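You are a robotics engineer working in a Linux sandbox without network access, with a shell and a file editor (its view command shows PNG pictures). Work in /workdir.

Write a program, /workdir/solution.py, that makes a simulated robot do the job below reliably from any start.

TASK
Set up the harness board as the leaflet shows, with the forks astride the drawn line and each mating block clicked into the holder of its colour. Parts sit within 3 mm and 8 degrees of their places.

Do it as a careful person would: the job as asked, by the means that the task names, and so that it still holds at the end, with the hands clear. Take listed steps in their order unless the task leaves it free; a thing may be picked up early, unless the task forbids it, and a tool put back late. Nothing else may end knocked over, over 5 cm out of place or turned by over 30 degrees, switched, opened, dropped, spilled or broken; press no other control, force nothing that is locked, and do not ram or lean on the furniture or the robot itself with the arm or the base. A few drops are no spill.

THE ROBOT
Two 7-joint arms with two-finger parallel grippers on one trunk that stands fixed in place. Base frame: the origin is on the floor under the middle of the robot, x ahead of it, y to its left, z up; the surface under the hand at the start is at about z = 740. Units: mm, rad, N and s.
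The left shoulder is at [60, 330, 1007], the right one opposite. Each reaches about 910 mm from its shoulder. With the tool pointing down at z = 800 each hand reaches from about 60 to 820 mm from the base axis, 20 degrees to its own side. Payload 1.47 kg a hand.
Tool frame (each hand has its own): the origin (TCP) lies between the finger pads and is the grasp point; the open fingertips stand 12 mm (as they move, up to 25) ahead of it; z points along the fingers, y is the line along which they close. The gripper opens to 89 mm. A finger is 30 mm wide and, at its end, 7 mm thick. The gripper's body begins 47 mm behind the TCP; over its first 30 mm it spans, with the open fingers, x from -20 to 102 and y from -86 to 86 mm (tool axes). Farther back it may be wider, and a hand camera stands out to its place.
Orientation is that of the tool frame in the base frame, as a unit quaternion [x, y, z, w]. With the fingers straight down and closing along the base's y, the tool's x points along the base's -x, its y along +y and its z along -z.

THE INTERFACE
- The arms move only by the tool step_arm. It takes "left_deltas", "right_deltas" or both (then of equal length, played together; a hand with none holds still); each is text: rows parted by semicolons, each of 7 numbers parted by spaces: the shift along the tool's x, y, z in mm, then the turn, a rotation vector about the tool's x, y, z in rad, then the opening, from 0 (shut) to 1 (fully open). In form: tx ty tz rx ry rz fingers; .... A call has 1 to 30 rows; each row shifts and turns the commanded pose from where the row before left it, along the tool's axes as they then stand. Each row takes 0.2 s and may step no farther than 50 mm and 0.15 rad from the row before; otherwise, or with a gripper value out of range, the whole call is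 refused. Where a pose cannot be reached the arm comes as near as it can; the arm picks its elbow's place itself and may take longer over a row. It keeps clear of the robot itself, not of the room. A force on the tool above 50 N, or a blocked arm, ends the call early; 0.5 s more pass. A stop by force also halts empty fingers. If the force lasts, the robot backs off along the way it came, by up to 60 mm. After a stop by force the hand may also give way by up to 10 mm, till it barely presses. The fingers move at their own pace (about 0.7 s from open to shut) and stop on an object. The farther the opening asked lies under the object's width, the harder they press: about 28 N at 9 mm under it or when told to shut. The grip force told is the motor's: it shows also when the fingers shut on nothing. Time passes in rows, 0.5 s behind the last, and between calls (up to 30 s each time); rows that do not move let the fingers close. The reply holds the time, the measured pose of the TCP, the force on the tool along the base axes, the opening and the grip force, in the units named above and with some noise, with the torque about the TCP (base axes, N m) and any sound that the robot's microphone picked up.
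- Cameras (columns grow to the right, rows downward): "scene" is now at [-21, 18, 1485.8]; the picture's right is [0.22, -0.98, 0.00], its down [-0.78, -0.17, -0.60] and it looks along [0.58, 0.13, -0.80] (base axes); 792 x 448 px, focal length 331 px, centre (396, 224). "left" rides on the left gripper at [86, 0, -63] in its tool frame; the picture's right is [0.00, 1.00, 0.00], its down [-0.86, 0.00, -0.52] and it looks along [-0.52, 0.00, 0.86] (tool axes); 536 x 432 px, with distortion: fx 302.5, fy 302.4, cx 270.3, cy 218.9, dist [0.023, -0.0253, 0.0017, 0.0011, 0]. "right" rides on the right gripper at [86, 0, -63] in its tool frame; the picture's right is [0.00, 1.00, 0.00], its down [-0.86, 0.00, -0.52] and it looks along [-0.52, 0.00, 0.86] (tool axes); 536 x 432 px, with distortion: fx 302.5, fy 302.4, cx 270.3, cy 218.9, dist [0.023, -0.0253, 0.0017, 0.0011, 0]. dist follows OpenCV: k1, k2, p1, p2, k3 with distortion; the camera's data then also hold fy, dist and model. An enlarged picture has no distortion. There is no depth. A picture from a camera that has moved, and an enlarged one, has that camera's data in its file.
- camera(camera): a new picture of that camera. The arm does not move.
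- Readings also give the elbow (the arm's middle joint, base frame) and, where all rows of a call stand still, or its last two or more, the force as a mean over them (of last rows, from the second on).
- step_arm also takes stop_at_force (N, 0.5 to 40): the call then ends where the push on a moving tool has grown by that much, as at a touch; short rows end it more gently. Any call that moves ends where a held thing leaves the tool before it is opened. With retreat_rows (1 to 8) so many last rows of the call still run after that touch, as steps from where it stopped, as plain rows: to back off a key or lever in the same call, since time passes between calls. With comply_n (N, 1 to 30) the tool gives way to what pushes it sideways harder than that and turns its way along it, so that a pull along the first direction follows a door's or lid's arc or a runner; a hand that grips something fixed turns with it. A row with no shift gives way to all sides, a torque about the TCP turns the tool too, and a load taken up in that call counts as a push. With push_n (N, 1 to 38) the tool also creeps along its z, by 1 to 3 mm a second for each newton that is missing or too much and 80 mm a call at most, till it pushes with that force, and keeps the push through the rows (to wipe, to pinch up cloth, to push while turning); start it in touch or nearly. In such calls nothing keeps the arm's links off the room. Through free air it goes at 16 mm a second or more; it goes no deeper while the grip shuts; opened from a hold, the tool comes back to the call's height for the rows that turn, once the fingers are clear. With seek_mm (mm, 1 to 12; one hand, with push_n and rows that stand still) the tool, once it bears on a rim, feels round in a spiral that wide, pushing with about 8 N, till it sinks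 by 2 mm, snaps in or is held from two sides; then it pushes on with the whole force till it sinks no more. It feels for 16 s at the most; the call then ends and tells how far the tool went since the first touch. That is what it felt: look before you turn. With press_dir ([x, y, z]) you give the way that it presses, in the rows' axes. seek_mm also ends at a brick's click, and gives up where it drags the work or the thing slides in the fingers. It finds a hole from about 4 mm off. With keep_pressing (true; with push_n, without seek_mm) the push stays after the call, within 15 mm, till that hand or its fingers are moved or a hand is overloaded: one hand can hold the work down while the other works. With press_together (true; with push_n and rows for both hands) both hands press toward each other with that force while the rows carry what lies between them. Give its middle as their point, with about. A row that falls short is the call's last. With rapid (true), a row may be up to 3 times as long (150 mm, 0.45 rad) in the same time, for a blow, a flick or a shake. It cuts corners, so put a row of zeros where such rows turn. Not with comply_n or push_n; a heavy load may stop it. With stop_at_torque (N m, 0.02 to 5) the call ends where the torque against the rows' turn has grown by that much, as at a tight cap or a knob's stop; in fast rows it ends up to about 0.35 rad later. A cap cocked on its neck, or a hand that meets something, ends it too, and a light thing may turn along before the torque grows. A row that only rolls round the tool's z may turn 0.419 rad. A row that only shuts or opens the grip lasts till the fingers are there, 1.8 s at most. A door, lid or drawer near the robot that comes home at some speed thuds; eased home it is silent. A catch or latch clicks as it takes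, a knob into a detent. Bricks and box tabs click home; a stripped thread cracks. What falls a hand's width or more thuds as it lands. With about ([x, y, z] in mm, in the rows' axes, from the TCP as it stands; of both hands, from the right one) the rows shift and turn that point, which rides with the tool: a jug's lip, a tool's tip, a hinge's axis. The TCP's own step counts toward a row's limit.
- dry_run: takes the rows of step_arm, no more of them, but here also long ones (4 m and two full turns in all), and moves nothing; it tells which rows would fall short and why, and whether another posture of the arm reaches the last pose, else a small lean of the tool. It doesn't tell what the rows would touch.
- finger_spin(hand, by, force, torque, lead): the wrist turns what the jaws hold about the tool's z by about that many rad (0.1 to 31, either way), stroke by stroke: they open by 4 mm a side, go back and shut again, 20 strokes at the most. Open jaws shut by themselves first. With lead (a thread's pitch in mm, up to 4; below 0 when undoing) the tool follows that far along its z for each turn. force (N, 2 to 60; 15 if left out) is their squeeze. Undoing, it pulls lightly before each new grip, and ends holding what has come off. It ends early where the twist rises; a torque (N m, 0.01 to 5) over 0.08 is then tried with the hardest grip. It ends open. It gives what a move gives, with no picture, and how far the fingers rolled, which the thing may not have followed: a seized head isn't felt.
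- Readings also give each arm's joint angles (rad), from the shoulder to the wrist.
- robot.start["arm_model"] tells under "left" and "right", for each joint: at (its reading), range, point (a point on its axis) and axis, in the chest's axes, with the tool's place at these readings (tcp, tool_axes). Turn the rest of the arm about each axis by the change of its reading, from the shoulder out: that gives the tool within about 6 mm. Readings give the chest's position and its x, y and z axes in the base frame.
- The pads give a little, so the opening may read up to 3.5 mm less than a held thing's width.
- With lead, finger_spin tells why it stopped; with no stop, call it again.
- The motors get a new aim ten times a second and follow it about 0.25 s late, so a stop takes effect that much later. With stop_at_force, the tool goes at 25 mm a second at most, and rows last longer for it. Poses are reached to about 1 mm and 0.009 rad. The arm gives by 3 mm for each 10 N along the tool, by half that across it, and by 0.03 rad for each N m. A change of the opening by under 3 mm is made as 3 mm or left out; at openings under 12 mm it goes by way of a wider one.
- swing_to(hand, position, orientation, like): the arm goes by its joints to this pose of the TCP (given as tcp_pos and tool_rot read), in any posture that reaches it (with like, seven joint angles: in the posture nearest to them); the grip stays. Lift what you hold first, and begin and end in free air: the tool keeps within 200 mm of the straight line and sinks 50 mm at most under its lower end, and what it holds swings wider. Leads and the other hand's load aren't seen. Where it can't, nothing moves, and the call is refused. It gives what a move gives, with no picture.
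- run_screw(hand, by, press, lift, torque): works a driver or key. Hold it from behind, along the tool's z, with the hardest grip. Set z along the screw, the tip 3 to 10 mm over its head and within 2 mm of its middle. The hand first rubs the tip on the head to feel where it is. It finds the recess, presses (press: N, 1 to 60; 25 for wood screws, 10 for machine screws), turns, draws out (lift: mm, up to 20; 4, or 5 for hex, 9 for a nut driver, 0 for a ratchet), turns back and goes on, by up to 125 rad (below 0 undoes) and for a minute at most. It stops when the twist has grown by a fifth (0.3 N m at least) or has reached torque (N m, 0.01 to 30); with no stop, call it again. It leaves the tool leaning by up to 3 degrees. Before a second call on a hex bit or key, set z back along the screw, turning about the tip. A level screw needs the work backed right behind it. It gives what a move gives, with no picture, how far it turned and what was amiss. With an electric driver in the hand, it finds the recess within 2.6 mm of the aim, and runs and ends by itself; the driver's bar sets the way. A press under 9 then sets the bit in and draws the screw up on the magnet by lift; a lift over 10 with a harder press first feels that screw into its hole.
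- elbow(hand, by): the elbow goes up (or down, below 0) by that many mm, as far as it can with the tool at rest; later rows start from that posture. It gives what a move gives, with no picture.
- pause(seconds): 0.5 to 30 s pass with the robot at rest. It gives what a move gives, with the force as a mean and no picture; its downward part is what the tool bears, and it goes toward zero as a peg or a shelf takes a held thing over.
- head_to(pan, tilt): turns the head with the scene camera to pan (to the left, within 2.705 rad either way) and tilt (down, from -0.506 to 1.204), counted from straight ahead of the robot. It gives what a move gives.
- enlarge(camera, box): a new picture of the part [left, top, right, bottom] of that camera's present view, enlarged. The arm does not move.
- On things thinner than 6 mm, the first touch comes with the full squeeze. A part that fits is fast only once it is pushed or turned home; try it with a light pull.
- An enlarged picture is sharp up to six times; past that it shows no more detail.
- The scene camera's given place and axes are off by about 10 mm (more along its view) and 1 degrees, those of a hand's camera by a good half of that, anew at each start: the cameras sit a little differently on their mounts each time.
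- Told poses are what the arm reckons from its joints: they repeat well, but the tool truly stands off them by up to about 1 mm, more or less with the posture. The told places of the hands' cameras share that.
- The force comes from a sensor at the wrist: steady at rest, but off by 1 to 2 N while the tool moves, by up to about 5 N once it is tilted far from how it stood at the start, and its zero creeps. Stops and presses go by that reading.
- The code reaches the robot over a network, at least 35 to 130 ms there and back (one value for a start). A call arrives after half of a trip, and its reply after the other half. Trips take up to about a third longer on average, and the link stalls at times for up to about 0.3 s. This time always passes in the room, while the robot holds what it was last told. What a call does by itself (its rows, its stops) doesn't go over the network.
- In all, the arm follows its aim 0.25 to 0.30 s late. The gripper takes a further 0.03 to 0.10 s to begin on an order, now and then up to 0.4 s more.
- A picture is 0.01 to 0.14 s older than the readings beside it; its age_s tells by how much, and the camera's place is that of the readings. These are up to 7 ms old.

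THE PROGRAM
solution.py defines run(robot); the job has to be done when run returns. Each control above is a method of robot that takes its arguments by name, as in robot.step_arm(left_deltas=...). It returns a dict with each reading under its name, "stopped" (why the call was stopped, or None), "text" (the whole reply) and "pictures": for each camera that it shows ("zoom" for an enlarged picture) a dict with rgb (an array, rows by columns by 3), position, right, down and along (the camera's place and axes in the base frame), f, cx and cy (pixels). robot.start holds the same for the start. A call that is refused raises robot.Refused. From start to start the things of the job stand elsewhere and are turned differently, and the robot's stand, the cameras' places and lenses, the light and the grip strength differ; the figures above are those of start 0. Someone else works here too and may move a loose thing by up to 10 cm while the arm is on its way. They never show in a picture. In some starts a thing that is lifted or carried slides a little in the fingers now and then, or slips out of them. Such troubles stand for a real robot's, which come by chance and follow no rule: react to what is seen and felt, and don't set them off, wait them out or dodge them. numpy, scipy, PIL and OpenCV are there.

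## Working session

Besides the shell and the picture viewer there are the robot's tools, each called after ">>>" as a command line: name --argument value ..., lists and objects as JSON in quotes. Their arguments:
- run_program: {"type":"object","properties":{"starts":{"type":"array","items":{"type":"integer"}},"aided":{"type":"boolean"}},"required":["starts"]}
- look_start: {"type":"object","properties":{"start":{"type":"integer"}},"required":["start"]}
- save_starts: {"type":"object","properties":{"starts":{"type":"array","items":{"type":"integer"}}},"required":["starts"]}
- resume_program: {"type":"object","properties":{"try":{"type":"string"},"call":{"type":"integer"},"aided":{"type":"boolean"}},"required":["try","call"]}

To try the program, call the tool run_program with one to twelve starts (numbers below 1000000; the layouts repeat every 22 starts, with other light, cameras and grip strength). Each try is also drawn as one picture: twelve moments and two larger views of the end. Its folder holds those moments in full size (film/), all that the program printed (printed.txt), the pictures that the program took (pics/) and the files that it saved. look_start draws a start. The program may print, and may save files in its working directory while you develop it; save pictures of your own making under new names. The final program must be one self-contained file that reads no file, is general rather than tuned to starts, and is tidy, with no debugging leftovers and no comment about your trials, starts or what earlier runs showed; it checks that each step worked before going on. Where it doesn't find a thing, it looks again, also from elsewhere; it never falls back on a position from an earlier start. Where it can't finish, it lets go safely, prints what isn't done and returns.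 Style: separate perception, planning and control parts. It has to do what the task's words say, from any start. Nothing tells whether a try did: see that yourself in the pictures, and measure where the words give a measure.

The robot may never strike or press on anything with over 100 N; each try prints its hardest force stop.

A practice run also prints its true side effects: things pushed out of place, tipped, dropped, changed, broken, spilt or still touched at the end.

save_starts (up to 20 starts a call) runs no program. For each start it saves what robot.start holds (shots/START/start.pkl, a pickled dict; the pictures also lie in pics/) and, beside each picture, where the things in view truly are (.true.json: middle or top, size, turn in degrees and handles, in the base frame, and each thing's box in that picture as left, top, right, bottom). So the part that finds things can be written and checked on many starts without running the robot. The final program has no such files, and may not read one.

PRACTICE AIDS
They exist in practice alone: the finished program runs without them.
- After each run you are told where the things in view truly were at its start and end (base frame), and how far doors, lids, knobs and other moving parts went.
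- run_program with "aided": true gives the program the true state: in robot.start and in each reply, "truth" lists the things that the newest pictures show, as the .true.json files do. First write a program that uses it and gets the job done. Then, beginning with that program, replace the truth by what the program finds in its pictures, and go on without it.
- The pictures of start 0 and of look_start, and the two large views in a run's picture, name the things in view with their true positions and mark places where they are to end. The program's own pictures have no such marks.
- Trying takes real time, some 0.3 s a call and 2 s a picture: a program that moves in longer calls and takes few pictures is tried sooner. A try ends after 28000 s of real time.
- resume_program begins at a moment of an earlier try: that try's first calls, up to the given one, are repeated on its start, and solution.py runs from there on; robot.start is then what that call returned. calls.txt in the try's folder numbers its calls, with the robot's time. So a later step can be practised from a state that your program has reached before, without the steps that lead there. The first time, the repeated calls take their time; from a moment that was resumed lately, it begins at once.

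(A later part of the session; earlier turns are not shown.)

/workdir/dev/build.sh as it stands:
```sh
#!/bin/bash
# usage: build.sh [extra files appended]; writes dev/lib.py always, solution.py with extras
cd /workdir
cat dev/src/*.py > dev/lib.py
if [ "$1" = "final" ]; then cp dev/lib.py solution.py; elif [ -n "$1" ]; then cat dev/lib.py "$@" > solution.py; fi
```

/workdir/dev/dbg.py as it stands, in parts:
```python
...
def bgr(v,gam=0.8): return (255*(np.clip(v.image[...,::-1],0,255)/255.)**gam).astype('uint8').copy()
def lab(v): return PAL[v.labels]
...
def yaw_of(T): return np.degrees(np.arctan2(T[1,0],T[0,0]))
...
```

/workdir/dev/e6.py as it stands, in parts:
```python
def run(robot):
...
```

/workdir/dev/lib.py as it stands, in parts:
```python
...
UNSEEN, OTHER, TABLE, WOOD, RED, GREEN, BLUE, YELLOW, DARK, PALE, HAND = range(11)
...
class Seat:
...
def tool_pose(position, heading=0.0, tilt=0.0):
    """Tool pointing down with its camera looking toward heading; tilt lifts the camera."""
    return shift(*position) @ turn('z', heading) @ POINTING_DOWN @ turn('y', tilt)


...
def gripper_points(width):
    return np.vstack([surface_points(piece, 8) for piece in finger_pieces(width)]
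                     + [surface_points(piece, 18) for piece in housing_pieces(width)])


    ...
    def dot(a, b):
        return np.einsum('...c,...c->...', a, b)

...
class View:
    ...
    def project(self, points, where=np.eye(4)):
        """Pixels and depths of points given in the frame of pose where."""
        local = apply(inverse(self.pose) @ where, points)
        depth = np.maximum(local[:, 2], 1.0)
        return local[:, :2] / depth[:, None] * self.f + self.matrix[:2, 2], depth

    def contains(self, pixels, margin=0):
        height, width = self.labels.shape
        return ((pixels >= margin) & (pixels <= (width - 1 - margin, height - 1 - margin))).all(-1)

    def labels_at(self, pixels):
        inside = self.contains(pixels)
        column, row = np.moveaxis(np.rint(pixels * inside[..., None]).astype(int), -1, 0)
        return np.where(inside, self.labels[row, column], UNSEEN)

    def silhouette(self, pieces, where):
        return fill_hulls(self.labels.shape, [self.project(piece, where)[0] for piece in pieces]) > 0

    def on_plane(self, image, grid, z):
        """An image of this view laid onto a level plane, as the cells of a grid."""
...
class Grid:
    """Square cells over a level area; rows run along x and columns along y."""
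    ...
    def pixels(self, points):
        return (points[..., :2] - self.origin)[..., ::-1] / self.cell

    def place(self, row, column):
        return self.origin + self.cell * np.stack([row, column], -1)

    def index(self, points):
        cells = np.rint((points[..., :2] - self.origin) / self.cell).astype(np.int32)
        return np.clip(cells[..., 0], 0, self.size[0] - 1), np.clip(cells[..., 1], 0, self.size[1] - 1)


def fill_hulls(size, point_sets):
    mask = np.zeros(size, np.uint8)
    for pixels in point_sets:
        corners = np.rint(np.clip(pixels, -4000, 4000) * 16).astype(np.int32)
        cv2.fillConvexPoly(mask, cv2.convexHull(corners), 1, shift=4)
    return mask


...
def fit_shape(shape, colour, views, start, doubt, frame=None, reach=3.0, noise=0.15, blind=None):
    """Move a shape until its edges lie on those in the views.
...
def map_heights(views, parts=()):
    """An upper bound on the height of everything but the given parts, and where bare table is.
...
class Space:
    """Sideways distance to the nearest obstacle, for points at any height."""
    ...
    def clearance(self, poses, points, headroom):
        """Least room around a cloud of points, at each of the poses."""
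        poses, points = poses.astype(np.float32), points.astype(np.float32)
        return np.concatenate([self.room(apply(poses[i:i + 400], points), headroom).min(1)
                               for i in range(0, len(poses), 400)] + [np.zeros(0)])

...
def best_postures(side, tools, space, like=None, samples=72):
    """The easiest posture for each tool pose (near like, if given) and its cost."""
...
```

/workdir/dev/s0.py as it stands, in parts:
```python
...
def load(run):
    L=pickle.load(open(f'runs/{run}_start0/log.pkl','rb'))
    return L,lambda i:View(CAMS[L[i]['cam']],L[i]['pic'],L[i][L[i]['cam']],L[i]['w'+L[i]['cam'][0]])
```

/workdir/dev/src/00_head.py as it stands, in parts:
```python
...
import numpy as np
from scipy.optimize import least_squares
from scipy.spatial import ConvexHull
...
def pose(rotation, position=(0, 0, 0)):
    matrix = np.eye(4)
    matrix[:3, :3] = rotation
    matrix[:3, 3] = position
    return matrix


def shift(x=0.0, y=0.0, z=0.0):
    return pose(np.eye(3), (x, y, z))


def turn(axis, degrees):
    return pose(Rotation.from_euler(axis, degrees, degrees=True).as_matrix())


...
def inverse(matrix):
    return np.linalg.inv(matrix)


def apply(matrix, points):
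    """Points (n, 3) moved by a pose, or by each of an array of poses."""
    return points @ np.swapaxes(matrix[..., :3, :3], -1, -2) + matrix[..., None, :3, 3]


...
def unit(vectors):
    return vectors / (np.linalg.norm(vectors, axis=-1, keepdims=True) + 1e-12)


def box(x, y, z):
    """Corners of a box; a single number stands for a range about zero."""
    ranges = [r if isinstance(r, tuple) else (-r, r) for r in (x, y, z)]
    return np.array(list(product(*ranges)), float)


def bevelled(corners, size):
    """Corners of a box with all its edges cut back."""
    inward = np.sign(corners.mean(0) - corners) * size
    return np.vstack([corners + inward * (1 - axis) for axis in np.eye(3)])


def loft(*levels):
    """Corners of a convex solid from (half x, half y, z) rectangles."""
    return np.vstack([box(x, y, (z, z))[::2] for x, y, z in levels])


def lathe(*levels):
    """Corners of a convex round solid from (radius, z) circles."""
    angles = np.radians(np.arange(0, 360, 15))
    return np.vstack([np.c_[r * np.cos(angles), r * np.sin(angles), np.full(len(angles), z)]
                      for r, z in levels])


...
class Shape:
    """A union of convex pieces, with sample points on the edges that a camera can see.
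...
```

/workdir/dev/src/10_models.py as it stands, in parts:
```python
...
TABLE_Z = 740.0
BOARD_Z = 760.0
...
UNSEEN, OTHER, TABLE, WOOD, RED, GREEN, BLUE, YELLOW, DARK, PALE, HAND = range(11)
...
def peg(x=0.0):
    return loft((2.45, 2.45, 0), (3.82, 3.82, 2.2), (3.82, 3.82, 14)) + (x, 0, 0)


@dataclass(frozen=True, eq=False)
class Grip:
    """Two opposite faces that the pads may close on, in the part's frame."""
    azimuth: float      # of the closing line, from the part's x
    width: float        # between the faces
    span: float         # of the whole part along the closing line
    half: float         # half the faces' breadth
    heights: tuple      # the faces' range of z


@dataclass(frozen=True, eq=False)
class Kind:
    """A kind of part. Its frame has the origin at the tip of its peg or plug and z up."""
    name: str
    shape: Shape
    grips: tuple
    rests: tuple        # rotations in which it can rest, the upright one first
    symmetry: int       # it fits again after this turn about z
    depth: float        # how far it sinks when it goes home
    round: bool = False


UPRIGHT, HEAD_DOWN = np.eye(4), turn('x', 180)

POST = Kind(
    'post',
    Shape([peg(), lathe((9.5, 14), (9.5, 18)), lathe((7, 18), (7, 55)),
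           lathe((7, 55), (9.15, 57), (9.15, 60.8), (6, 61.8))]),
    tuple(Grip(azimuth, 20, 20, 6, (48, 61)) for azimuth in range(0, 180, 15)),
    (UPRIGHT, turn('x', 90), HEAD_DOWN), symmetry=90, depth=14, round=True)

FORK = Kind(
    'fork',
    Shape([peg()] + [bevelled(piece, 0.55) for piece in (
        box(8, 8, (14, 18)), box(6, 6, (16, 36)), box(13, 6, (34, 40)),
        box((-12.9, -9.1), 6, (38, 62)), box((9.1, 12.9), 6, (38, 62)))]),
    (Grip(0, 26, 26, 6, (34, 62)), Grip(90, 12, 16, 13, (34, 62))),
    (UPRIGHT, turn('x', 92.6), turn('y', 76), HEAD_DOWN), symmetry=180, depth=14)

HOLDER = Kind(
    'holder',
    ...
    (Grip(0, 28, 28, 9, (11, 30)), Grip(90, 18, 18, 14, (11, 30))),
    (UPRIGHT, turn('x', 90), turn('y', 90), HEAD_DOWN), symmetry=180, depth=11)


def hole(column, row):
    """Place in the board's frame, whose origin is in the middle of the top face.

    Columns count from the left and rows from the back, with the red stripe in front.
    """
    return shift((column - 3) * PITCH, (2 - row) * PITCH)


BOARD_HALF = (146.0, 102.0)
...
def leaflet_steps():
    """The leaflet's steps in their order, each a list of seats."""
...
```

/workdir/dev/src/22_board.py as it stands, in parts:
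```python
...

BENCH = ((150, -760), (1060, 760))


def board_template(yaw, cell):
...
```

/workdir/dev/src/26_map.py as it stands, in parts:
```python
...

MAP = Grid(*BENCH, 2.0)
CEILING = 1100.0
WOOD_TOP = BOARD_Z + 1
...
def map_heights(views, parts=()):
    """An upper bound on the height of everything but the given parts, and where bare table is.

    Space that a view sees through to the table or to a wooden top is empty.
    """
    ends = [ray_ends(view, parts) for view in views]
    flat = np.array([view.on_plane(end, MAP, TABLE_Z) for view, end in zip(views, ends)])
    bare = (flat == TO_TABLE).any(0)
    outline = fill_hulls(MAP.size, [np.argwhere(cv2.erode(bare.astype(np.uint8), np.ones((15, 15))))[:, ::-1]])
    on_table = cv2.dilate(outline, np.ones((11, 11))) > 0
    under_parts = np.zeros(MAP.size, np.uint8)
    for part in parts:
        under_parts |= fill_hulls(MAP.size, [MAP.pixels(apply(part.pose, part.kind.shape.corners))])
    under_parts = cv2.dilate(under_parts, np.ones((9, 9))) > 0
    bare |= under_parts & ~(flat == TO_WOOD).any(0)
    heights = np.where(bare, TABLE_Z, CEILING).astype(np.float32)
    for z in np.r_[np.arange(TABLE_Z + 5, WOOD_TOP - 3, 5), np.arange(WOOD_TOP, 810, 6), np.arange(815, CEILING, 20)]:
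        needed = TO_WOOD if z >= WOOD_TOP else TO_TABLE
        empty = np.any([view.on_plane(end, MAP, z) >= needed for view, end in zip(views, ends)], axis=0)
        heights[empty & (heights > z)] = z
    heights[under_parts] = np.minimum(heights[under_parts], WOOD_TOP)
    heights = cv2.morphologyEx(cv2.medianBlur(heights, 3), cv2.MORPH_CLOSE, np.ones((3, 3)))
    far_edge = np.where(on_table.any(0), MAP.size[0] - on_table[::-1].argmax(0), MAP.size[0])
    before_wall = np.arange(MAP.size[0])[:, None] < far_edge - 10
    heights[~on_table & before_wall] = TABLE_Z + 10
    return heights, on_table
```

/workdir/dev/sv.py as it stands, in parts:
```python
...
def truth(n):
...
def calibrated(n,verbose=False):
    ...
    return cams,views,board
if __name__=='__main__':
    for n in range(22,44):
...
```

```bash
cd /workdir; python - <<'E'
p='dev/src/10_models.py'; s=open(p).read()
i=s.index('@dataclass(frozen=True, eq=False)\nclass Grip'); j=s.index('def hole(')
s=s[:i]+'''@dataclass(frozen=True, eq=False)
class Grip:
    """Two opposite faces that the pads may close on."""
    frame: np.ndarray   # midway between the faces, with y along the closing line
    width: float        # between the faces
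    span: float         # of the whole part along the closing line
    half: tuple         # half the faces' extent along the frame's x and z


def side_grip(azimuth, width, span, half, low, high):
    return Grip(shift(z=(low + high) / 2) @ turn('z', azimuth - 90), width, span, (half, (high - low) / 2))


@dataclass(frozen=True, eq=False)
class Kind:
    """A kind of part. Its frame has the origin at the tip of its peg or plug and z up."""
    name: str
    shape: Shape
    grips: tuple
    rests: tuple        # rotations in which it can rest: upright, lying, then the rare ones
    symmetry: int       # it fits again after this turn about z
    depth: float        # how far it sinks when it goes home
    round: bool = False


UPRIGHT, HEAD_DOWN = np.eye(4), turn('x', 180)

POST = Kind(
    'post',
    Shape([peg(), lathe((9.5, 14), (9.5, 18)), lathe((7, 18), (7, 55)),
           lathe((7, 55), (9.15, 57), (9.15, 60.8), (6, 61.8))]),
    tuple(side_grip(azimuth, 20, 20, 6, 45, 61) for azimuth in range(0, 180, 30)),
    (UPRIGHT, turn('x', 90), HEAD_DOWN), symmetry=90, depth=14, round=True)

FORK = Kind(
    'fork',
    Shape([peg()] + [bevelled(piece, 0.55) for piece in (
        box(8, 8, (14, 18)), box(6, 6, (16, 36)), box(13, 6, (34, 40)),
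        box((-12.9, -9.1), 6, (38, 62)), box((9.1, 12.9), 6, (38, 62)))]),
    (side_grip(0, 26, 26, 6, 34, 62), side_grip(90, 12, 16, 13, 34, 62)),
    (UPRIGHT, turn('x', 92.6), turn('y', 76), HEAD_DOWN), symmetry=180, depth=14)

HOLDER = Kind(
    'holder',
    Shape([peg(-20), peg(20), box(27.9, 12.9, (14, 29.9))], [(0, 0, 29.9, 12.35, 7.3)]),
    (side_grip(0, 56, 56, 13, 14, 30), side_grip(90, 26, 26, 16, 14, 30)),
    (UPRIGHT, turn('x', 90), turn('x', 53), turn('y', 90), HEAD_DOWN), symmetry=180, depth=14)

BLOCK = Kind(
    'block',
    Shape([loft((10.8, 5.8, 0), (12, 7, 1.8), (12, 7, 11)), box(13.8, 8.85, (10.9, 29.9))],
          [(x, 0, 29.9, 5, 5.5) for x in (-6.5, 6.5)]),
    (side_grip(0, 28, 28, 9, 11, 30), side_grip(90, 18, 18, 14, 11, 30),
     Grip(shift(z=15) @ turn('x', 90), 30, 30, (11, 6))),
    (UPRIGHT, turn('x', 90), turn('y', 90), HEAD_DOWN), symmetry=180, depth=11)


def resting(kind, rest, yaw, x, y, floor):
    """Pose of a part that rests on a floor with its middle over (x, y)."""
    turned = turn('z', yaw) @ rest
    middle = turned[:3, :3] @ kind.shape.middle
    return shift(x - middle[0], y - middle[1], floor - (kind.shape.corners @ turned[2, :3]).min()) @ turned


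'''+s[j:]
open(p,'w').write(s)

p='dev/src/26_map.py'; s=open(p).read()
s=s.replace("MAP = Grid(*BENCH, 2.0)\n","")
s=s.replace('''    outline = fill_hulls(MAP.size, [np.argwhere(cv2.erode(bare.astype(np.uint8), np.ones((15, 15))))[:, ::-1]])
    on_table = cv2.dilate(outline, np.ones((11, 11))) > 0
''','''    on_table = table_top(views)
''')
open(p,'w').write(s)
p='dev/src/22_board.py'; s=open(p).read()
s=s.replace("BENCH = ((150, -760), (1060, 760))\n","BENCH = ((150, -760), (1060, 760))\nMAP = Grid(*BENCH, 2.0)\n")
open(p,'w').write(s)
E
cat > dev/src/24_parts.py <<'E'


# ======================================================================
# Perception: the parts
# ======================================================================

@dataclass(eq=False)
class Part:
    kind: Kind
    colour: int
    pose: np.ndarray
    seat: Seat = None   # where it is home, once it is

    @property
    def middle(self):
        return apply(self.pose, self.kind.shape.middle[None])[0]

    @property
    def corners(self):
        return apply(self.pose, self.kind.shape.corners)


def table_top(views):
    """The cells of the map that lie on the table."""
    green = np.any([view.on_plane(view.labels, MAP, TABLE_Z) == TABLE for view in views], axis=0)
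    _, regions, stats, _ = cv2.connectedComponentsWithStats(cv2.erode(green.astype(np.uint8), np.ones((15, 15))))
    wide = (regions > 0) & (stats[:, cv2.CC_STAT_AREA] > 1000)[regions]
    outline = fill_hulls(MAP.size, [np.argwhere(wide)[:, ::-1]] if wide.any() else [])
    return cv2.dilate(outline, np.ones((11, 11))) > 0


def colour_clouds(views, colours):
    """For each colour, the points over the table that nearly all views show in it."""
    clouds, on_table = {colour: [] for colour in colours}, table_top(views)
    for z in np.arange(TABLE_Z + 4, BOARD_Z + 62, 6):
        flat = np.array([view.on_plane(view.labels, MAP, z) for view in views])
        against = ((flat == TABLE) | (flat == WOOD) | (flat == PALE)).sum(0, dtype=np.uint8)
        for colour in colours:
            hits = (flat == colour).sum(0, dtype=np.uint8)
            places = MAP.place(*np.nonzero((hits >= 2) & (hits > 2 * against) & on_table))
            clouds[colour].append(np.c_[places, np.full(len(places), z)])
    return {colour: np.vstack(cloud) for colour, cloud in clouds.items()}


def lumps(cloud, limit):
    """The middles of the densest lumps in a cloud of points."""
    for _ in range(limit):
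        counts = np.zeros(MAP.size, np.float32)
        np.add.at(counts, MAP.index(cloud), 1)
        density = cv2.GaussianBlur(counts, (0, 0), 3)
        peak = np.unravel_index(density.argmax(), MAP.size)
        if density[peak] < 0.25:
            return
        regions = cv2.connectedComponents((density > 0.25 * density[peak]).astype(np.uint8))[1]
        distance = np.linalg.norm(cloud[:, :2] - MAP.place(*peak), axis=1)
        lump = (regions[MAP.index(cloud)] == regions[peak]) & (distance < 36)
        yield cloud[lump].mean(0)
        cloud = cloud[~lump & (distance > 16)]


def evidence(view, colour):
    """For each pixel, how much it speaks for or against a thing of this colour."""
    weights = np.zeros(HAND + 1, np.float32)
    weights[[TABLE, WOOD, PALE, colour]] = -1, -0.7, -0.7, 1
    return weights[view.labels]


def clearest_views(views, colour, spot, count=7):
    """The nearest views that show this colour around a spot."""
    around = spot + box(7, 7, 7)
    showing = [view for view in views if (view.labels_at(view.project(around)[0]) == colour).any()
               and view.contains(view.project(spot + box(14, 14, 14))[0]).all()]
    return sorted(showing, key=lambda view: np.linalg.norm(view.eye - spot) / view.f)[:count]


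def slide_silhouettes(shape, colour, views, poses, spot, cell=1.5, reach=10):
    """Slide each pose, by up to reach cells, to where its silhouettes cover most of the colour.

    Returns the poses and their gains: the mean area of the colour less that of the background.
    """
    half = round(54 / cell)
    window = Grid(spot[:2] - half * cell, spot[:2] + (half + 0.5) * cell, cell)
    margin = Grid(window.origin - reach * cell, spot[:2] + (half + reach + 0.5) * cell, cell)
    pieces = [apply(poses, piece) for piece in shape.pieces]
    spectrum = 0
    for view in views:
        eye = view.eye
        shadows = [window.pixels(eye + (p - eye) * (spot[2] - eye[2]) / (p[..., 2:] - eye[2])) for p in pieces]
        masks = np.array([fill_hulls(window.size, each) for each in zip(*shadows)], np.float32)
        seen = view.on_plane(evidence(view, colour), margin, spot[2]) * unit(eye - spot)[2]
        spectrum = spectrum + fft.rfft2(seen) * fft.rfft2(masks, margin.size).conj()
    gains = fft.irfft2(spectrum, margin.size)[:, :2 * reach + 1, :2 * reach + 1].reshape(len(poses), -1)
    slid = poses.copy()
    slid[:, :2, 3] += (np.c_[np.divmod(gains.argmax(1), 2 * reach + 1)] - reach) * cell
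    return slid, gains.max(1) * cell ** 2 / len(views)


def resting_poses(kind, spot):
    """The ways a part can rest on the table, on wood or in a hole with its middle near a spot."""
    poses = []
    for rest in kind.rests:
        standing = abs(rest[2, 2]) > 0.99
        yaws = range(0, 360, 15) if not standing else [0] if kind.round else range(0, 180, 15)
        floors = [TABLE_Z, BOARD_Z] + [BOARD_Z - kind.depth] * (rest is UPRIGHT)
        poses += [resting(kind, rest, yaw, *spot[:2], floor) for floor in floors for yaw in yaws]
    poses = np.array(poses)
    return poses[np.abs(apply(poses, kind.shape.middle[None])[:, 0, 2] - spot[2]) < 17]


def likeness(part, views):
    """How well a part's silhouettes match its colour: filled with it, and not ringed by it."""
    filled = area = spilled = ring = 0.0
    for view in views:
        inside = view.silhouette(part.kind.shape.pieces, part.pose).astype(np.uint8)
        scale = view.f / np.linalg.norm(view.eye - part.middle)
        distance = cv2.distanceTransform(1 - inside, cv2.DIST_L2, 3) / scale
        weights = evidence(view, part.colour)
        filled += weights[inside > 0].sum() / scale ** 2
        area += (0.3 + 0.7 * (weights[inside > 0] != 0)).sum() / scale ** 2
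        around = weights[(distance > 2) & (distance < 6)]
        spilled += (around > 0).sum() / scale ** 2
        ring += len(around) / scale ** 2
    return filled / max(area, 1e-6) - spilled / max(ring, 1e-6)


def fit_resting(kind, colour, views, start):
    """Fit a part as it rests; it is taken to lean only where that matches clearly better."""
    flat = fit_shape(kind.shape, colour, views, start, (4, 4, 0.1, 0.1, 0.1, 10), reach=4, noise=0.4)
    free = fit_shape(kind.shape, colour, views, flat.pose, (4, 4, 5, 10, 10, 10), reach=5, noise=0.4)
    leans = free.support > flat.support + 0.06 and (free.pose[2, :3] @ flat.pose[2, :3] < 0.996
                                                    or abs(free.pose[2, 3] - flat.pose[2, 3]) > 3)
    return free if leans else flat


def identify(kinds, colour, views, spot):
    """The likeliest part of each kind at a spot, with a score up to 1."""
    views = clearest_views(views, colour, spot)
    for kind in kinds if len(views) >= 2 else ():
        poses = resting_poses(kind, spot)
        if not len(poses):
            continue
        poses, gains = slide_silhouettes(kind.shape, colour, views, poses, spot)
        if gains.max() < 100:
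            continue
        scored = []
        for start in poses[np.argsort(-gains)[:3]]:
            fit = fit_resting(kind, colour, views, start)
            part = Part(kind, colour, fit.pose)
            scored.append(((likeness(part, views) + fit.support) / 2, part))
        yield max(scored, key=lambda entry: entry[0])


def find_parts(views, board, wanted, known=()):
    """Find the wanted parts, a list of (kind, colour), besides those that are known."""
    clouds = colour_clouds(views, {colour for _, colour in wanted})
    candidates = []
    for colour, cloud in clouds.items():
        keep = (np.abs(apply(inverse(board), cloud)) > (*np.add(BOARD_HALF, 3), 99)).any(1) | (cloud[:, 2] > BOARD_Z + 3)
        for part in known:
            local, corners = apply(inverse(part.pose), cloud), part.kind.shape.corners
            keep &= (local[:, :2] < corners.min(0)[:2] - 5).any(1) | (local[:, :2] > corners.max(0)[:2] + 5).any(1)
        kinds = [kind for kind in KINDS if (kind, colour) in wanted]
        for spot in lumps(cloud[keep], 24):
            candidates += identify(kinds, colour, views, spot)
    parts, left = [], list(wanted)
    for score, part in sorted(candidates, key=lambda entry: -entry[0]):
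        twin = any(other.colour == part.colour and np.linalg.norm(other.middle - part.middle) < 18 for other in parts)
        if score > 0.45 and not twin and (part.kind, part.colour) in left:
            left.remove((part.kind, part.colour))
            parts.append(part)
    find_parts.candidates = candidates
    return parts
E
python - <<'E'
p='/workdir/dev/src/00_head.py'; s=open(p).read()
s=s.replace("from scipy.optimize","from scipy import fft\nfrom scipy.optimize")
open(p,'w').write(s)
p='/workdir/dev/src/10_models.py'; s=open(p).read()
s=s.replace('''

def resting(kind''','''
KINDS = (POST, FORK, HOLDER, BLOCK)


def resting(kind''',1).replace("depth=11)\n\n\nKINDS","depth=11)\n\nKINDS")
open(p,'w').write(s)
E
cat > dev/t9.py <<'E'
from sv import *
wanted=[(s.kind,s.colour) for st in leaflet_steps() for s in st]
def report(n):
    cams,views,board=calibrated(n);V=views['left']+views['right']
    t=time.time();parts=find_parts(V,board,wanted);t=time.time()-t
    T,_=truth(n);sc={id(p):s for s,p in find_parts.candidates};out=[];good=[];errs=[]
    for kind,col,c,yaw,tilt in T:
        m=[p for p in parts if p.kind is kind and p.colour==col and np.linalg.norm(p.middle-c)<15]
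        if not m: out.append(f'MISS {kind.name} {c}');continue
        p=m[0];good.append(p);e=np.linalg.norm(p.middle-c);tl=np.degrees(np.arccos(np.clip(p.pose[2,2],-1,1)))
        dy=(yaw_of(p.pose)-yaw+90)%180-90 if kind is not POST and abs(p.pose[2,0])<0.5 else 0
        errs.append(e)
        if e>2.5 or abs(tl-tilt)>4 or abs(dy)>6 or sc[id(p)]<0.6: out.append(f'{kind.name}{col} {c} e{e:.1f} tilt {tl:.0f}/{tilt} dy {dy:.0f} s{sc[id(p)]:.2f}')
    false=[(s,p) for s,p in find_parts.candidates if all(np.linalg.norm(p.middle-g.middle)>18 for g in good)]
    f=max(false,key=lambda e:e[0]) if false else None
    pickle.dump([(KINDS.index(p.kind),p.colour,p.pose) for p in parts],open(f'/workdir/dev/cal/p{n}.pkl','wb'))
    return f"{n} {t:.0f}s n{len(find_parts.candidates)} min{min(sc[id(p)] for p in good):.2f} e{np.mean(errs):.1f} false "+(f'{f[0]:.2f} {f[1].kind.name} {f[1].middle.round()}' if f else '-')+' | '+'; '.join(out)
if __name__=='__main__':
    from multiprocessing import Pool
    ns=[int(a) for a in sys.argv[1:]] or range(22,44)
    with Pool(2) as P:
        for r in P.imap(report,ns): print(r,flush=True)
E
dev/build.sh; export OMP_NUM_THREADS=1 OPENBLAS_NUM_THREADS=1; time python dev/t9.py 22 39 30 24
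```

```text
22 25s n53 min0.59 e1.3 false 0.58 holder [ 455. -118.  749.] | fork8 [636. 433. 771.] e0.9 tilt 0/0 dy 3 s0.60; fork8 [771. 409. 771.] e0.9 tilt 0/0 dy -0 s0.59; post7 [890. 388. 770.] e9.0 tilt 3/0 dy 0 s0.85
39 22s n45 min0.54 e1.2 false 0.47 fork [668. 665. 747.] | fork8 [865. 432. 771.] e1.2 tilt 0/0 dy 2 s0.54; fork8 [746. 443. 771.] e1.3 tilt 0/0 dy 1 s0.59
30 23s n45 min0.56 e0.6 false 0.45 fork [558. 149. 750.] | fork8 [735. 225. 771.] e1.2 tilt 0/0 dy -3 s0.56; MISS fork [583. 335. 752.]
24 22s n48 min0.57 e1.0 false 0.59 block [417. -66. 768.] | fork8 [738. 332. 771.] e0.4 tilt 0/0 dy 1 s0.57; MISS block [304. -56. 749.]
real	0m49.404s
user	1m34.055s
sys	0m1.173s
```

```bash
cd /workdir; cat > dev/t10.py <<'E'
from sv import *
def crops(V,c,parts=(),n=7,half=45,size=150):
    vs=[v for v in V if v.contains(v.project(np.array(c,float)+box(10,10,10))[0]).all()]
    vs=sorted(vs,key=lambda v:np.linalg.norm(v.eye-c)/v.f)[:n];a=[];b=[]
    for v in vs:
        u,d=v.project(np.array([c],float));k=size/2/(half*v.f/d[0]);M=np.array([[k,0,size/2-k*u[0,0]],[0,k,size/2-k*u[0,1]]])
        im=cv2.warpAffine(bgr(v),M,(size,size),flags=cv2.INTER_CUBIC);l=cv2.warpAffine(lab(v),M,(size,size),flags=cv2.INTER_NEAREST)
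        for p in parts:
            m=fill_hulls((size,size),[v.project(q,p.pose)[0]@M[:,:2].T+M[:,2] for q in p.kind.shape.pieces])
            cv2.drawContours(l,cv2.findContours(m,cv2.RETR_LIST,cv2.CHAIN_APPROX_NONE)[0],-1,(255,255,255),1)
        a.append(im);b.append(l)
    z=[np.zeros((size,size,3),np.uint8)]*(n-len(a))
    return np.vstack([np.hstack(a+z),np.hstack(b+z)])
def loadparts(n): return [Part(KINDS[k],c,p) for k,c,p in pickle.load(open(f'/workdir/dev/cal/p{n}.pkl','rb'))]
if __name__=='__main__':
    rows=[]
    for a in sys.argv[1:]:
        n,*c=map(int,a.split(','))
        cams,views,board=calibrated(n);rows.append(crops(views['left']+views['right'],c,loadparts(n)))
    cv2.imwrite('/workdir/dev/a.png',np.vstack(rows))
E
python dev/t10.py 30,583,335,752 24,304,-56,749 22,890,388,770 39,865,432,771
cat > dev/t.py <<'E'
from t9 import *
import cProfile,pstats
cProfile.run('report(22)','/tmp/p');pstats.Stats('/tmp/p').sort_stats('cumtime').print_stats(22)
E
OMP_NUM_THREADS=1 python dev/t.py | tail -26 | cut -c1-130
```

```text
   ncalls  tottime  percall  cumtime  percall filename:lineno(function)
        1    0.000    0.000   28.057   28.057 {built-in method builtins.exec}
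        1    0.001    0.001   28.057   28.057 <string>:1(<module>)
        1    0.000    0.000   28.056   28.056 /workdir/dev/t9.py:3(report)
        1    0.002    0.002   27.598   27.598 /workdir/dev/lib.py:911(find_parts)
      110    0.017    0.000   27.076    0.246 /workdir/dev/lib.py:893(identify)
      158    0.002    0.000   21.664    0.137 /workdir/dev/lib.py:884(fit_resting)
      316    0.362    0.001   21.662    0.069 /workdir/dev/lib.py:633(fit_shape)
     8904    1.090    0.000   18.960    0.002 /workdir/dev/lib.py:553(find_edges)
     8904    3.094    0.000   11.490    0.001 /workdir/dev/lib.py:594(strongest_steps)
   296353    6.459    0.000    6.459    0.000 {method 'reduce' of 'numpy.ufunc' objects}
    27624    1.116    0.000    3.637    0.000 /workdir/dev/lib.py:483(labels_at)
       63    0.376    0.006    3.431    0.054 /workdir/dev/lib.py:834(slide_silhouettes)
     8904    0.776    0.000    2.666    0.000 /workdir/dev/lib.py:134(first_hit)
    94694    0.850    0.000    2.565    0.000 /workdir/dev/lib.py:473(project)
    36798    0.693    0.000    2.319    0.000 /workdir/dev/lib.py:479(contains)
   147736    0.067    0.000    2.181    0.000 {method 'sum' of 'numpy.ndarray' objects}
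    13272    0.048    0.000    1.898    0.000 /workdir/dev/lib.py:667(stacked_misses)
    63812    0.152    0.000    1.893    0.000 /workdir/dev/lib.py:542(misses)
```

View /workdir/dev/a.png

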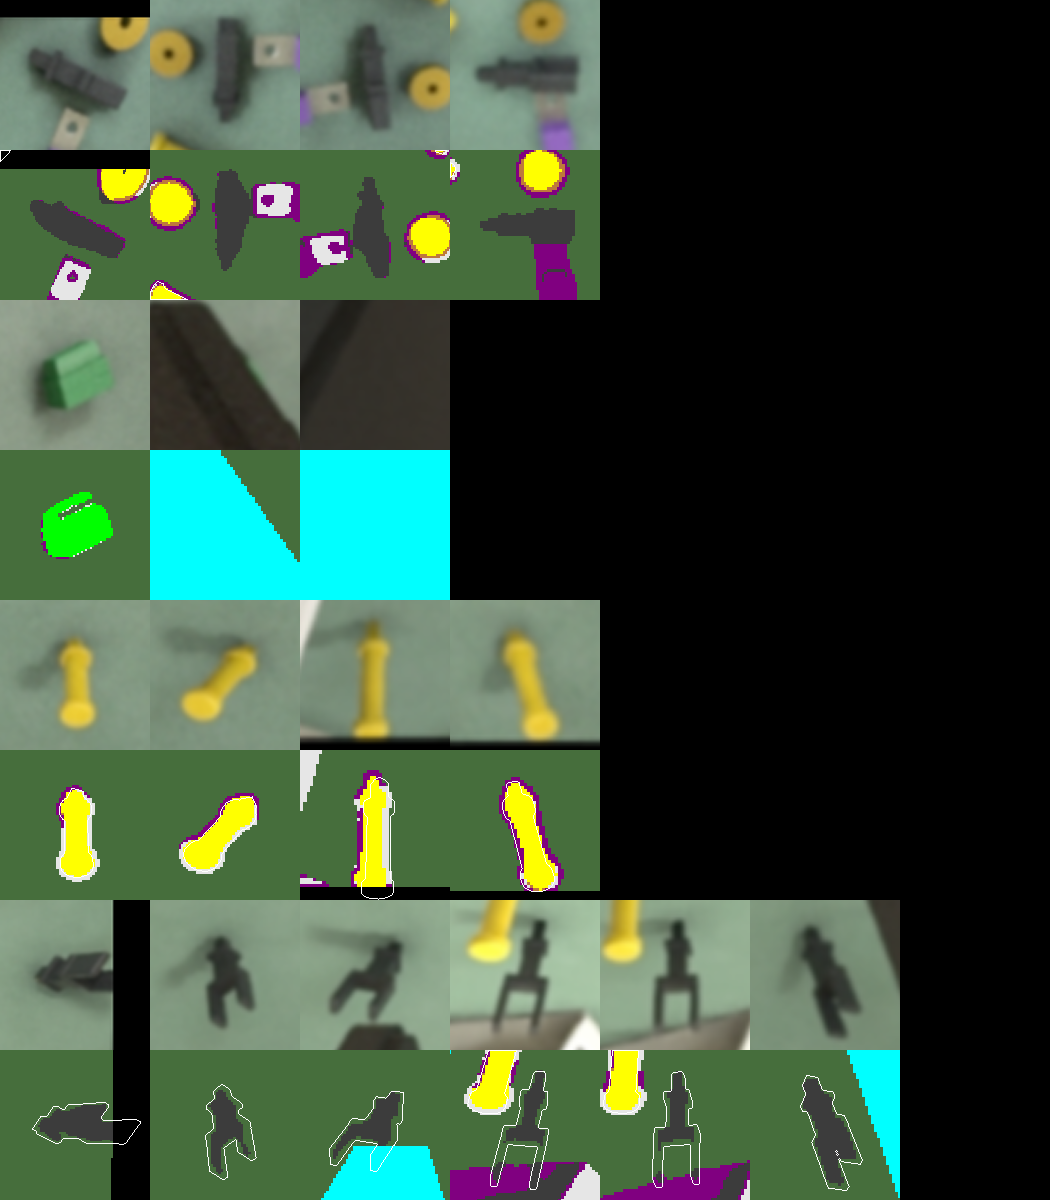

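```bash
cd /workdir; cat > dev/t11.py <<'E'
from sv import *
X,Y=np.meshgrid(np.arange(230,921,30),np.arange(-600,601,30),indexing='ij');P=np.c_[X.ravel(),Y.ravel(),np.full(X.size,765.)]
Wt=np.where((np.abs(P[:,1])<520)&(P[:,0]>260)&(P[:,0]<900),1,0.3)
sets=[]
for n in (22,39,33,23):
    cams,views,board=calibrated(n);V=views['left']+views['right']
    h,_=map_heights(V);sets.append((Space(h),views['left'][3:7]+views['right'][3:7]))
ref=views['left'][0];ok=cv2.erode((~np.isin(ref.labels,(UNSEEN,HAND))).astype('uint8'),np.ones((31,31)),borderValue=0)>0
mount=cams['left'].mount
def rays(T):
    l=apply(inverse(T),P);u=l[:,:2]/l[:,2:]*ref.f+ref.matrix[:2,2];ins=ref.contains(u)&(l[:,2]>0)
    ui=np.rint(u*ins[:,None]).astype(int);ins&=ok[ui[:,1],ui[:,0]]
    d=unit(P-T[:3,3]);w=ins*np.minimum(1,(380/l[:,2])**2)*(d[:,2]<-0.5)
    return w[:,None,None]*(np.eye(3)-d[:,:,None]*d[:,None,:])
def score(I): return (Wt*np.sqrt(np.minimum(np.maximum(np.linalg.eigvalsh(I)[:,0],0),0.6)/0.6)).sum()/Wt.sum()
base=[sum(rays(v.pose) for v in vs) for _,vs in sets]
C=[]
for x,y,hd,tl,d in product((330,450,600,750),(0,150,300,430),(-135,-90,-45,0,45,90,135),(0,15,30),(400,)):
    tool=tool_pose((0,0,0),hd,tl);spot=apply(tool@mount,np.array([[0,-0.12,1]])*d)[0];tool=shift(*(np.array([x,y,740])-spot))@tool
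    C.append(((x,y,hd,tl,d),tool))
T=np.array([t for _,t in C]);good=np.ones(len(C),bool)
M=np.diag([1,-1,1,1.])
for sp,_ in sets:
    good&=(best_postures('left',T,sp)[1]<2.5)&(sp.clearance(T,gripper_points(89),25)>25)
C=[(k,rays(t@mount)+rays(M@t@M@mount),t) for (k,t),g in zip(C,good) if g];print(len(C))
sel=[]
tot=lambda S:np.mean([score(b+sum(C[i][1] for i in S)) for b in base[:2]])
for k in range(6):
    sel.append(max(range(len(C)),key=lambda i:tot(sel+[i])))
    for j in range(len(sel)) if k>=4 else ():
        sel[j]=max(range(len(C)),key=lambda i:tot(sel[:j]+sel[j+1:]+[i]))
    print(k+1,round(tot(sel),3),[C[i][0] for i in sel])
for i in sel: print(C[i][0],(C[i][2]@mount)[:3,3],C[i][2][:3,3])
E=np.linalg.eigvalsh(base[2]+sum(C[i][1] for i in sel))[:,0].reshape(X.shape)
print('\n'.join(''.join(str(min(9,int(max(e,0)*10))) for e in r[::-1]) for r in E[::-2]))
E
time python dev/t11.py
```

```text
198
1 0.379 [(450, 150, -90, 0, 400)]
2 0.471 [(450, 150, -90, 0, 400), (600, 150, -135, 0, 400)]
3 0.555 [(450, 150, -90, 0, 400), (600, 150, -135, 0, 400), (450, 430, -45, 0, 400)]
4 0.727 [(450, 150, -90, 0, 400), (600, 150, -135, 0, 400), (450, 430, -45, 0, 400), (600, 300, 135, 0, 400)]
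5 0.857 [(450, 150, 45, 0, 400), (750, 150, -45, 0, 400), (450, 430, -45, 0, 400), (600, 300, 135, 0, 400), (600, 430, -90, 15, 400)]
6 0.904 [(330, 0, 90, 0, 400), (750, 150, -45, 0, 400), (450, 430, -45, 0, 400), (600, 300, 135, 0, 400), (600, 430, -90, 15, 400), (750, 300, 135, 15, 400)]
(330, 0, 90, 0, 400) [ 329.97 -165.36 1107.37] [ 328.78  -79.96 1043.47]
(750, 150, -45, 0, 400) [ 633.1   266.95 1107.37] [ 694.32  207.4  1043.47]
(450, 430, -45, 0, 400) [ 333.1   546.95 1107.37] [ 394.32  487.4  1043.47]
(600, 300, 135, 0, 400) [ 716.9   183.05 1107.37] [ 655.68  242.6  1043.47]
(600, 430, -90, 15, 400) [ 600.03  494.65 1137.65] [ 601.22  428.69 1053.82]
(750, 300, 135, 15, 400) [ 795.69  254.26 1137.65] [ 748.21  300.06 1053.82]
00000000222233222233333222233222222000200
13222233332003443333333334430023332222031
04222344443322005544444550022334444332400
44233444777699333799596883959667744433244
15523388887766999999997999996778888333551
55588888887999999999999999999998888888555
57888888888799999999999999999999888888875
45788889999655999999999999999999998888754
44557889999999999999999999999999998775544
34444599999886999999999999918999999544443
00334478866559999999999999999999887443300
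00002266456666997557766689999654446220000
real	0m8.090s
user	0m9.087s
sys	0m0.584s
```

```bash
cd /workdir; python - <<'E'
p='dev/src/24_parts.py'; s=open(p).read()
i=s.index('def resting_poses')
s=s[:i]+'''def resting_poses(kind, spot, by_wood):
    """The ways a part can rest with its middle near a spot: on the table, or also on or against wood."""
    ways = [(rest, TABLE_Z) for rest in kind.rests]
    if by_wood:
        ways += [(rest, BOARD_Z) for rest in kind.rests] + [(UPRIGHT, BOARD_Z - kind.depth)]
        ways += [(turn('x', tilt), TABLE_Z) for tilt in (30, 65, 115)]
    poses = []
    for rest, floor in ways:
        turns = 360 if abs(rest[2, 2]) < 0.99 else 1 if kind.round else 180
        poses += [resting(kind, rest, yaw, *spot[:2], floor) for yaw in range(0, turns, 15)]
    poses = np.array(poses)
    return poses[np.abs(apply(poses, kind.shape.middle[None])[:, 0, 2] - spot[2]) < 17]


def cover(part, view):
    """Evidence for a part inside its silhouette and around it, and the area of a pixel in mm."""
    scale = view.f / np.linalg.norm(view.eye - part.middle)
    pixels = [view.project(piece, part.pose)[0] for piece in part.kind.shape.pieces]
    limits = view.labels.shape[::-1]
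    left, top = np.clip(np.vstack(pixels).min(0) - 7 * scale, 0, limits).astype(int)
    right, bottom = np.clip(np.vstack(pixels).max(0) + 7 * scale, 0, limits).astype(int)
    weights = evidence(view.labels[top:bottom, left:right], part.colour)
    if not weights.size:
        return np.zeros(0), np.zeros(0), 0.0
    inside = fill_hulls(weights.shape, [piece - (left, top) for piece in pixels])
    distance = cv2.distanceTransform(1 - inside, cv2.DIST_L2, 3) / scale
    core = cv2.erode(inside, np.ones((3, 3))) > 0
    return weights[core], weights[(distance > 2) & (distance < 6)], scale ** -2


def likeness(part, views):
    """How well a part's silhouettes match its colour, up to 1: filled with it, not ringed by it."""
    inside, around, areas = zip(*(cover(part, view) for view in views))
    filled = np.dot(areas, [w.sum() for w in inside])
    whole = np.dot(areas, [0.4 * len(w) + 0.6 * np.count_nonzero(w) for w in inside])
    spilled = np.dot(areas, [(w > 0).sum() for w in around])
    return filled / max(whole, 1e-6) - 1.5 * spilled / max(np.dot(areas, [len(w) for w in around]), 1e-6)


def distinct(poses, gains, count):
    """The best few poses that aren't just neighbours of each other."""
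    chosen = []
    for index in np.argsort(-gains):
        if len(chosen) == count or gains[index] < 0.85 * gains.max():
            break
        if all(poses[index][:3, 2] @ other[:3, 2] < 0.85 or abs(poses[index][2, 3] - other[2, 3]) > 4
               for other in chosen):
            chosen.append(poses[index])
    return chosen


def identify(kind, colour, views, spot, by_wood):
    """The likeliest part of a kind at a spot and its score, up to 1; or None."""
    poses = resting_poses(kind, spot, by_wood)
    if not len(poses):
        return None
    poses, gains = slide_silhouettes(kind.shape, colour, views, poses, spot)
    if gains.max() < 100 or likeness(Part(kind, colour, poses[gains.argmax()]), views) < 0.35:
        return None
    doubts = [(4, 4, 0.1, 0.1, 0.1, 10)] + [(4, 4, 5, 10, 10, 10)] * by_wood
    scored = []
    for start in distinct(poses, gains, 3):
        for freedom, doubt in enumerate(doubts):
            fit = fit_shape(kind.shape, colour, views, start, doubt, reach=4, noise=0.4)
            part, start = Part(kind, colour, fit.pose), fit.pose
            scored.append(((likeness(part, views) + fit.support) / 2 - 0.03 * freedom, part))
    return max(scored, key=lambda entry: entry[0])


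def wood_tops(views):
    """The cells of the map where the board or a rack has its top."""
    flat = np.array([view.on_plane(view.labels, MAP, BOARD_Z) for view in views])
    wood, table = (flat == WOOD).sum(0), (flat == TABLE).sum(0)
    tops = cv2.morphologyEx(((wood >= 2) & (wood > 4 * table)).astype(np.uint8), cv2.MORPH_CLOSE, np.ones((7, 7)))
    return cv2.morphologyEx(tops, cv2.MORPH_OPEN, np.ones((13, 13))) > 0


def find_parts(views, board, wanted, known=()):
    """Find the wanted parts, a list of (kind, colour), besides those that are known."""
    by_wood = cv2.dilate(wood_tops(views).astype(np.uint8), np.ones((25, 25))) > 0
    candidates = []
    for colour, cloud in colour_clouds(views, {colour for _, colour in wanted}).items():
        keep = (np.abs(apply(inverse(board), cloud)[:, :2]) > np.add(BOARD_HALF, 3)).any(1)
        keep |= cloud[:, 2] > BOARD_Z + 3
        for part in known:
            keep &= (np.abs(apply(inverse(part.pose), cloud)) > part.kind.shape.corners.max(0) + 5).any(1)
        for spot in lumps(cloud[keep], 40):
            clearest = clearest_views(views, colour, spot)
            candidates += [identify(kind, colour, clearest, spot, bool(by_wood[MAP.index(spot)]))
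                           for kind in KINDS if (kind, colour) in wanted and len(clearest) >= 2]
    parts, left = [], list(wanted)
    candidates = list(filter(None, candidates))
    for score, part in sorted(candidates, key=lambda entry: -entry[0]):
        twin = any(other.colour == part.colour and np.linalg.norm(other.middle - part.middle) < 18
                   for other in parts)
        if score > 0.55 and not twin and (part.kind, part.colour) in left:
            left.remove((part.kind, part.colour))
            parts.append(part)
    find_parts.candidates = candidates
    return parts
'''
s=s.replace('''def evidence(view, colour):
    """For each pixel, how much it speaks for or against a thing of this colour."""''','''def evidence(labels, colour):
    """How much each label speaks for or against a thing of this colour."""''').replace("return weights[view.labels]","return weights[labels]")
s=s.replace("seen = view.on_plane(evidence(view, colour), margin, spot[2]) * unit(eye - spot)[2]","seen = evidence(view.on_plane(view.labels, margin, spot[2]), colour) * unit(eye - spot)[2]")
s=s.replace("count=7","count=6")
s=s.replace("half = round(54 / cell)","half = 37")
open(p,'w').write(s)
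E
dev/build.sh; export OMP_NUM_THREADS=1 OPENBLAS_NUM_THREADS=1; time python dev/t9.py
```

```text
22 7s n25 min0.76 e0.8 false 0.53 fork [652. 668. 747.] | 
23 7s n28 min0.72 e0.8 false 0.52 fork [562. 517. 747.] | 
24 7s n22 min0.76 e1.0 false 0.48 fork [600. 667. 747.] | MISS block [304. -56. 749.]
25 8s n26 min0.76 e0.8 false 0.45 fork [564. 512. 752.] | MISS fork [309. -55. 771.]
26 7s n28 min0.71 e0.7 false 0.55 fork [566. 616. 747.] | 
27 7s n26 min0.73 e0.9 false 0.59 fork [489. 483. 752.] | MISS fork [379. 336. 771.]; MISS fork [741. 344. 771.]
28 7s n20 min0.75 e0.9 false 0.35 fork [702. 664. 747.] | 
29 7s n25 min0.59 e1.1 false 0.60 holder [ 635. -195.  773.] | fork8 [517. 231. 771.] e1.0 tilt 0/0 dy 2 s0.59; MISS holder [ 640. -219.  755.]
30 7s n21 min0.76 e0.7 false 0.50 fork [561. 516. 747.] | MISS fork [583. 335. 752.]
31 7s n24 min0.80 e0.9 false 0.47 fork [596. 562. 752.] | MISS fork [659. 344. 771.]
32 6s n20 min0.56 e1.0 false 0.58 fork [611. 617. 747.] | MISS fork [766. 352. 771.]; block5 [ 504. -276.  749.] e1.4 tilt 90/90 dy -1 s0.56
33 6s n19 min0.67 e1.1 false 0.43 fork [643. 511. 752.] | 
34 9s n27 min0.74 e0.7 false 0.56 holder [ 674. -208.  750.] | MISS fork [786. 336. 771.]
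35 9s n27 min0.75 e0.9 false 0.56 fork [561. 564. 747.] | 
36 6s n25 min0.77 e0.7 false 0.60 post [529. 407. 750.] | 
37 6s n21 min0.70 e1.2 false 0.46 fork [565. 610. 752.] | block6 [ 335. -325.  749.] e2.6 tilt 90/90 dy -1 s0.92
38 6s n20 min0.75 e1.4 false 0.28 fork [844. 584. 771.] | fork8 [446. 466. 771.] e2.5 tilt 0/0 dy 3 s0.84
39 7s n20 min0.68 e1.2 false 0.49 fork [668. 665. 747.] | 
40 7s n23 min0.75 e1.2 false 0.45 fork [615. 619. 747.] | 
41 6s n17 min0.70 e0.6 false 0.53 fork [562. 516. 747.] | MISS fork [523. 284. 771.]
42 6s n22 min0.70 e0.8 false 0.55 fork [564. 613. 752.] | MISS fork [348. 200. 771.]
43 6s n20 min0.81 e1.1 false - | 
real	1m20.322s
user	2m35.350s
sys	0m2.991s
```

```bash
cd /workdir; python dev/t10.py 27,379,336,771 27,741,344,771 29,640,-219,755 31,659,344,771 41,523,284,771
cat > dev/t.py <<'E'
from t9 import *
for n,c,col,kind in ((27,(379,336,771),DARK,FORK),(27,(741,344,771),DARK,FORK),(29,(640,-219,755),BLUE,HOLDER),(31,(659,344,771),DARK,FORK),(41,(523,284,771),DARK,FORK),(30,(583,335,752),DARK,FORK),(42,(348,200,771),DARK,FORK)):
    cams,views,board=calibrated(n);V=views['left']+views['right']
    cl=colour_clouds(V,{col})[col];S=list(lumps(cl,200));i=int(np.argmin([np.linalg.norm(s[:2]-c[:2]) for s in S]));sp=S[i]
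    vs=clearest_views(V,col,sp);print(n,c,'lump',i,len(S),sp.round(),'views',len(vs),(np.linalg.norm(cl[:,:2]-c[:2],axis=1)<20).sum(),end=' ')
    P=resting_poses(kind,sp,True);P,g=slide_silhouettes(kind.shape,col,vs,P,sp);p=Part(kind,col,P[g.argmax()]);print(g.max().round(),p.middle.round(),round(likeness(p,vs),2))
E
python dev/t.py
```

```text
27 (379, 336, 771) lump 15 66 [379. 335. 768.] views 4 383 65.0 [379. 335. 771.] 0.49
27 (741, 344, 771) lump 16 66 [742. 345. 766.] views 6 385 86.0 [742. 345. 771.] 0.46
29 (640, -219, 755) lump 0 8 [ 633. -223.  773.] views 5 2473 1282.0 [ 639. -220.  761.] 0.83
31 (659, 344, 771) lump 5 47 [659. 343. 776.] views 4 567 99.0 [661. 345. 771.] 0.45
41 (523, 284, 771) lump 7 50 [524. 283. 772.] views 3 392 73.0 [522. 285. 771.] 0.51
30 (583, 335, 752) lump 2 53 [585. 338. 769.] views 4 1251 364.0 [588. 336. 756.] 0.45
42 (348, 200, 771) lump 8 52 [350. 201. 778.] views 3 389 49.0 [347. 198. 771.] 0.5
```

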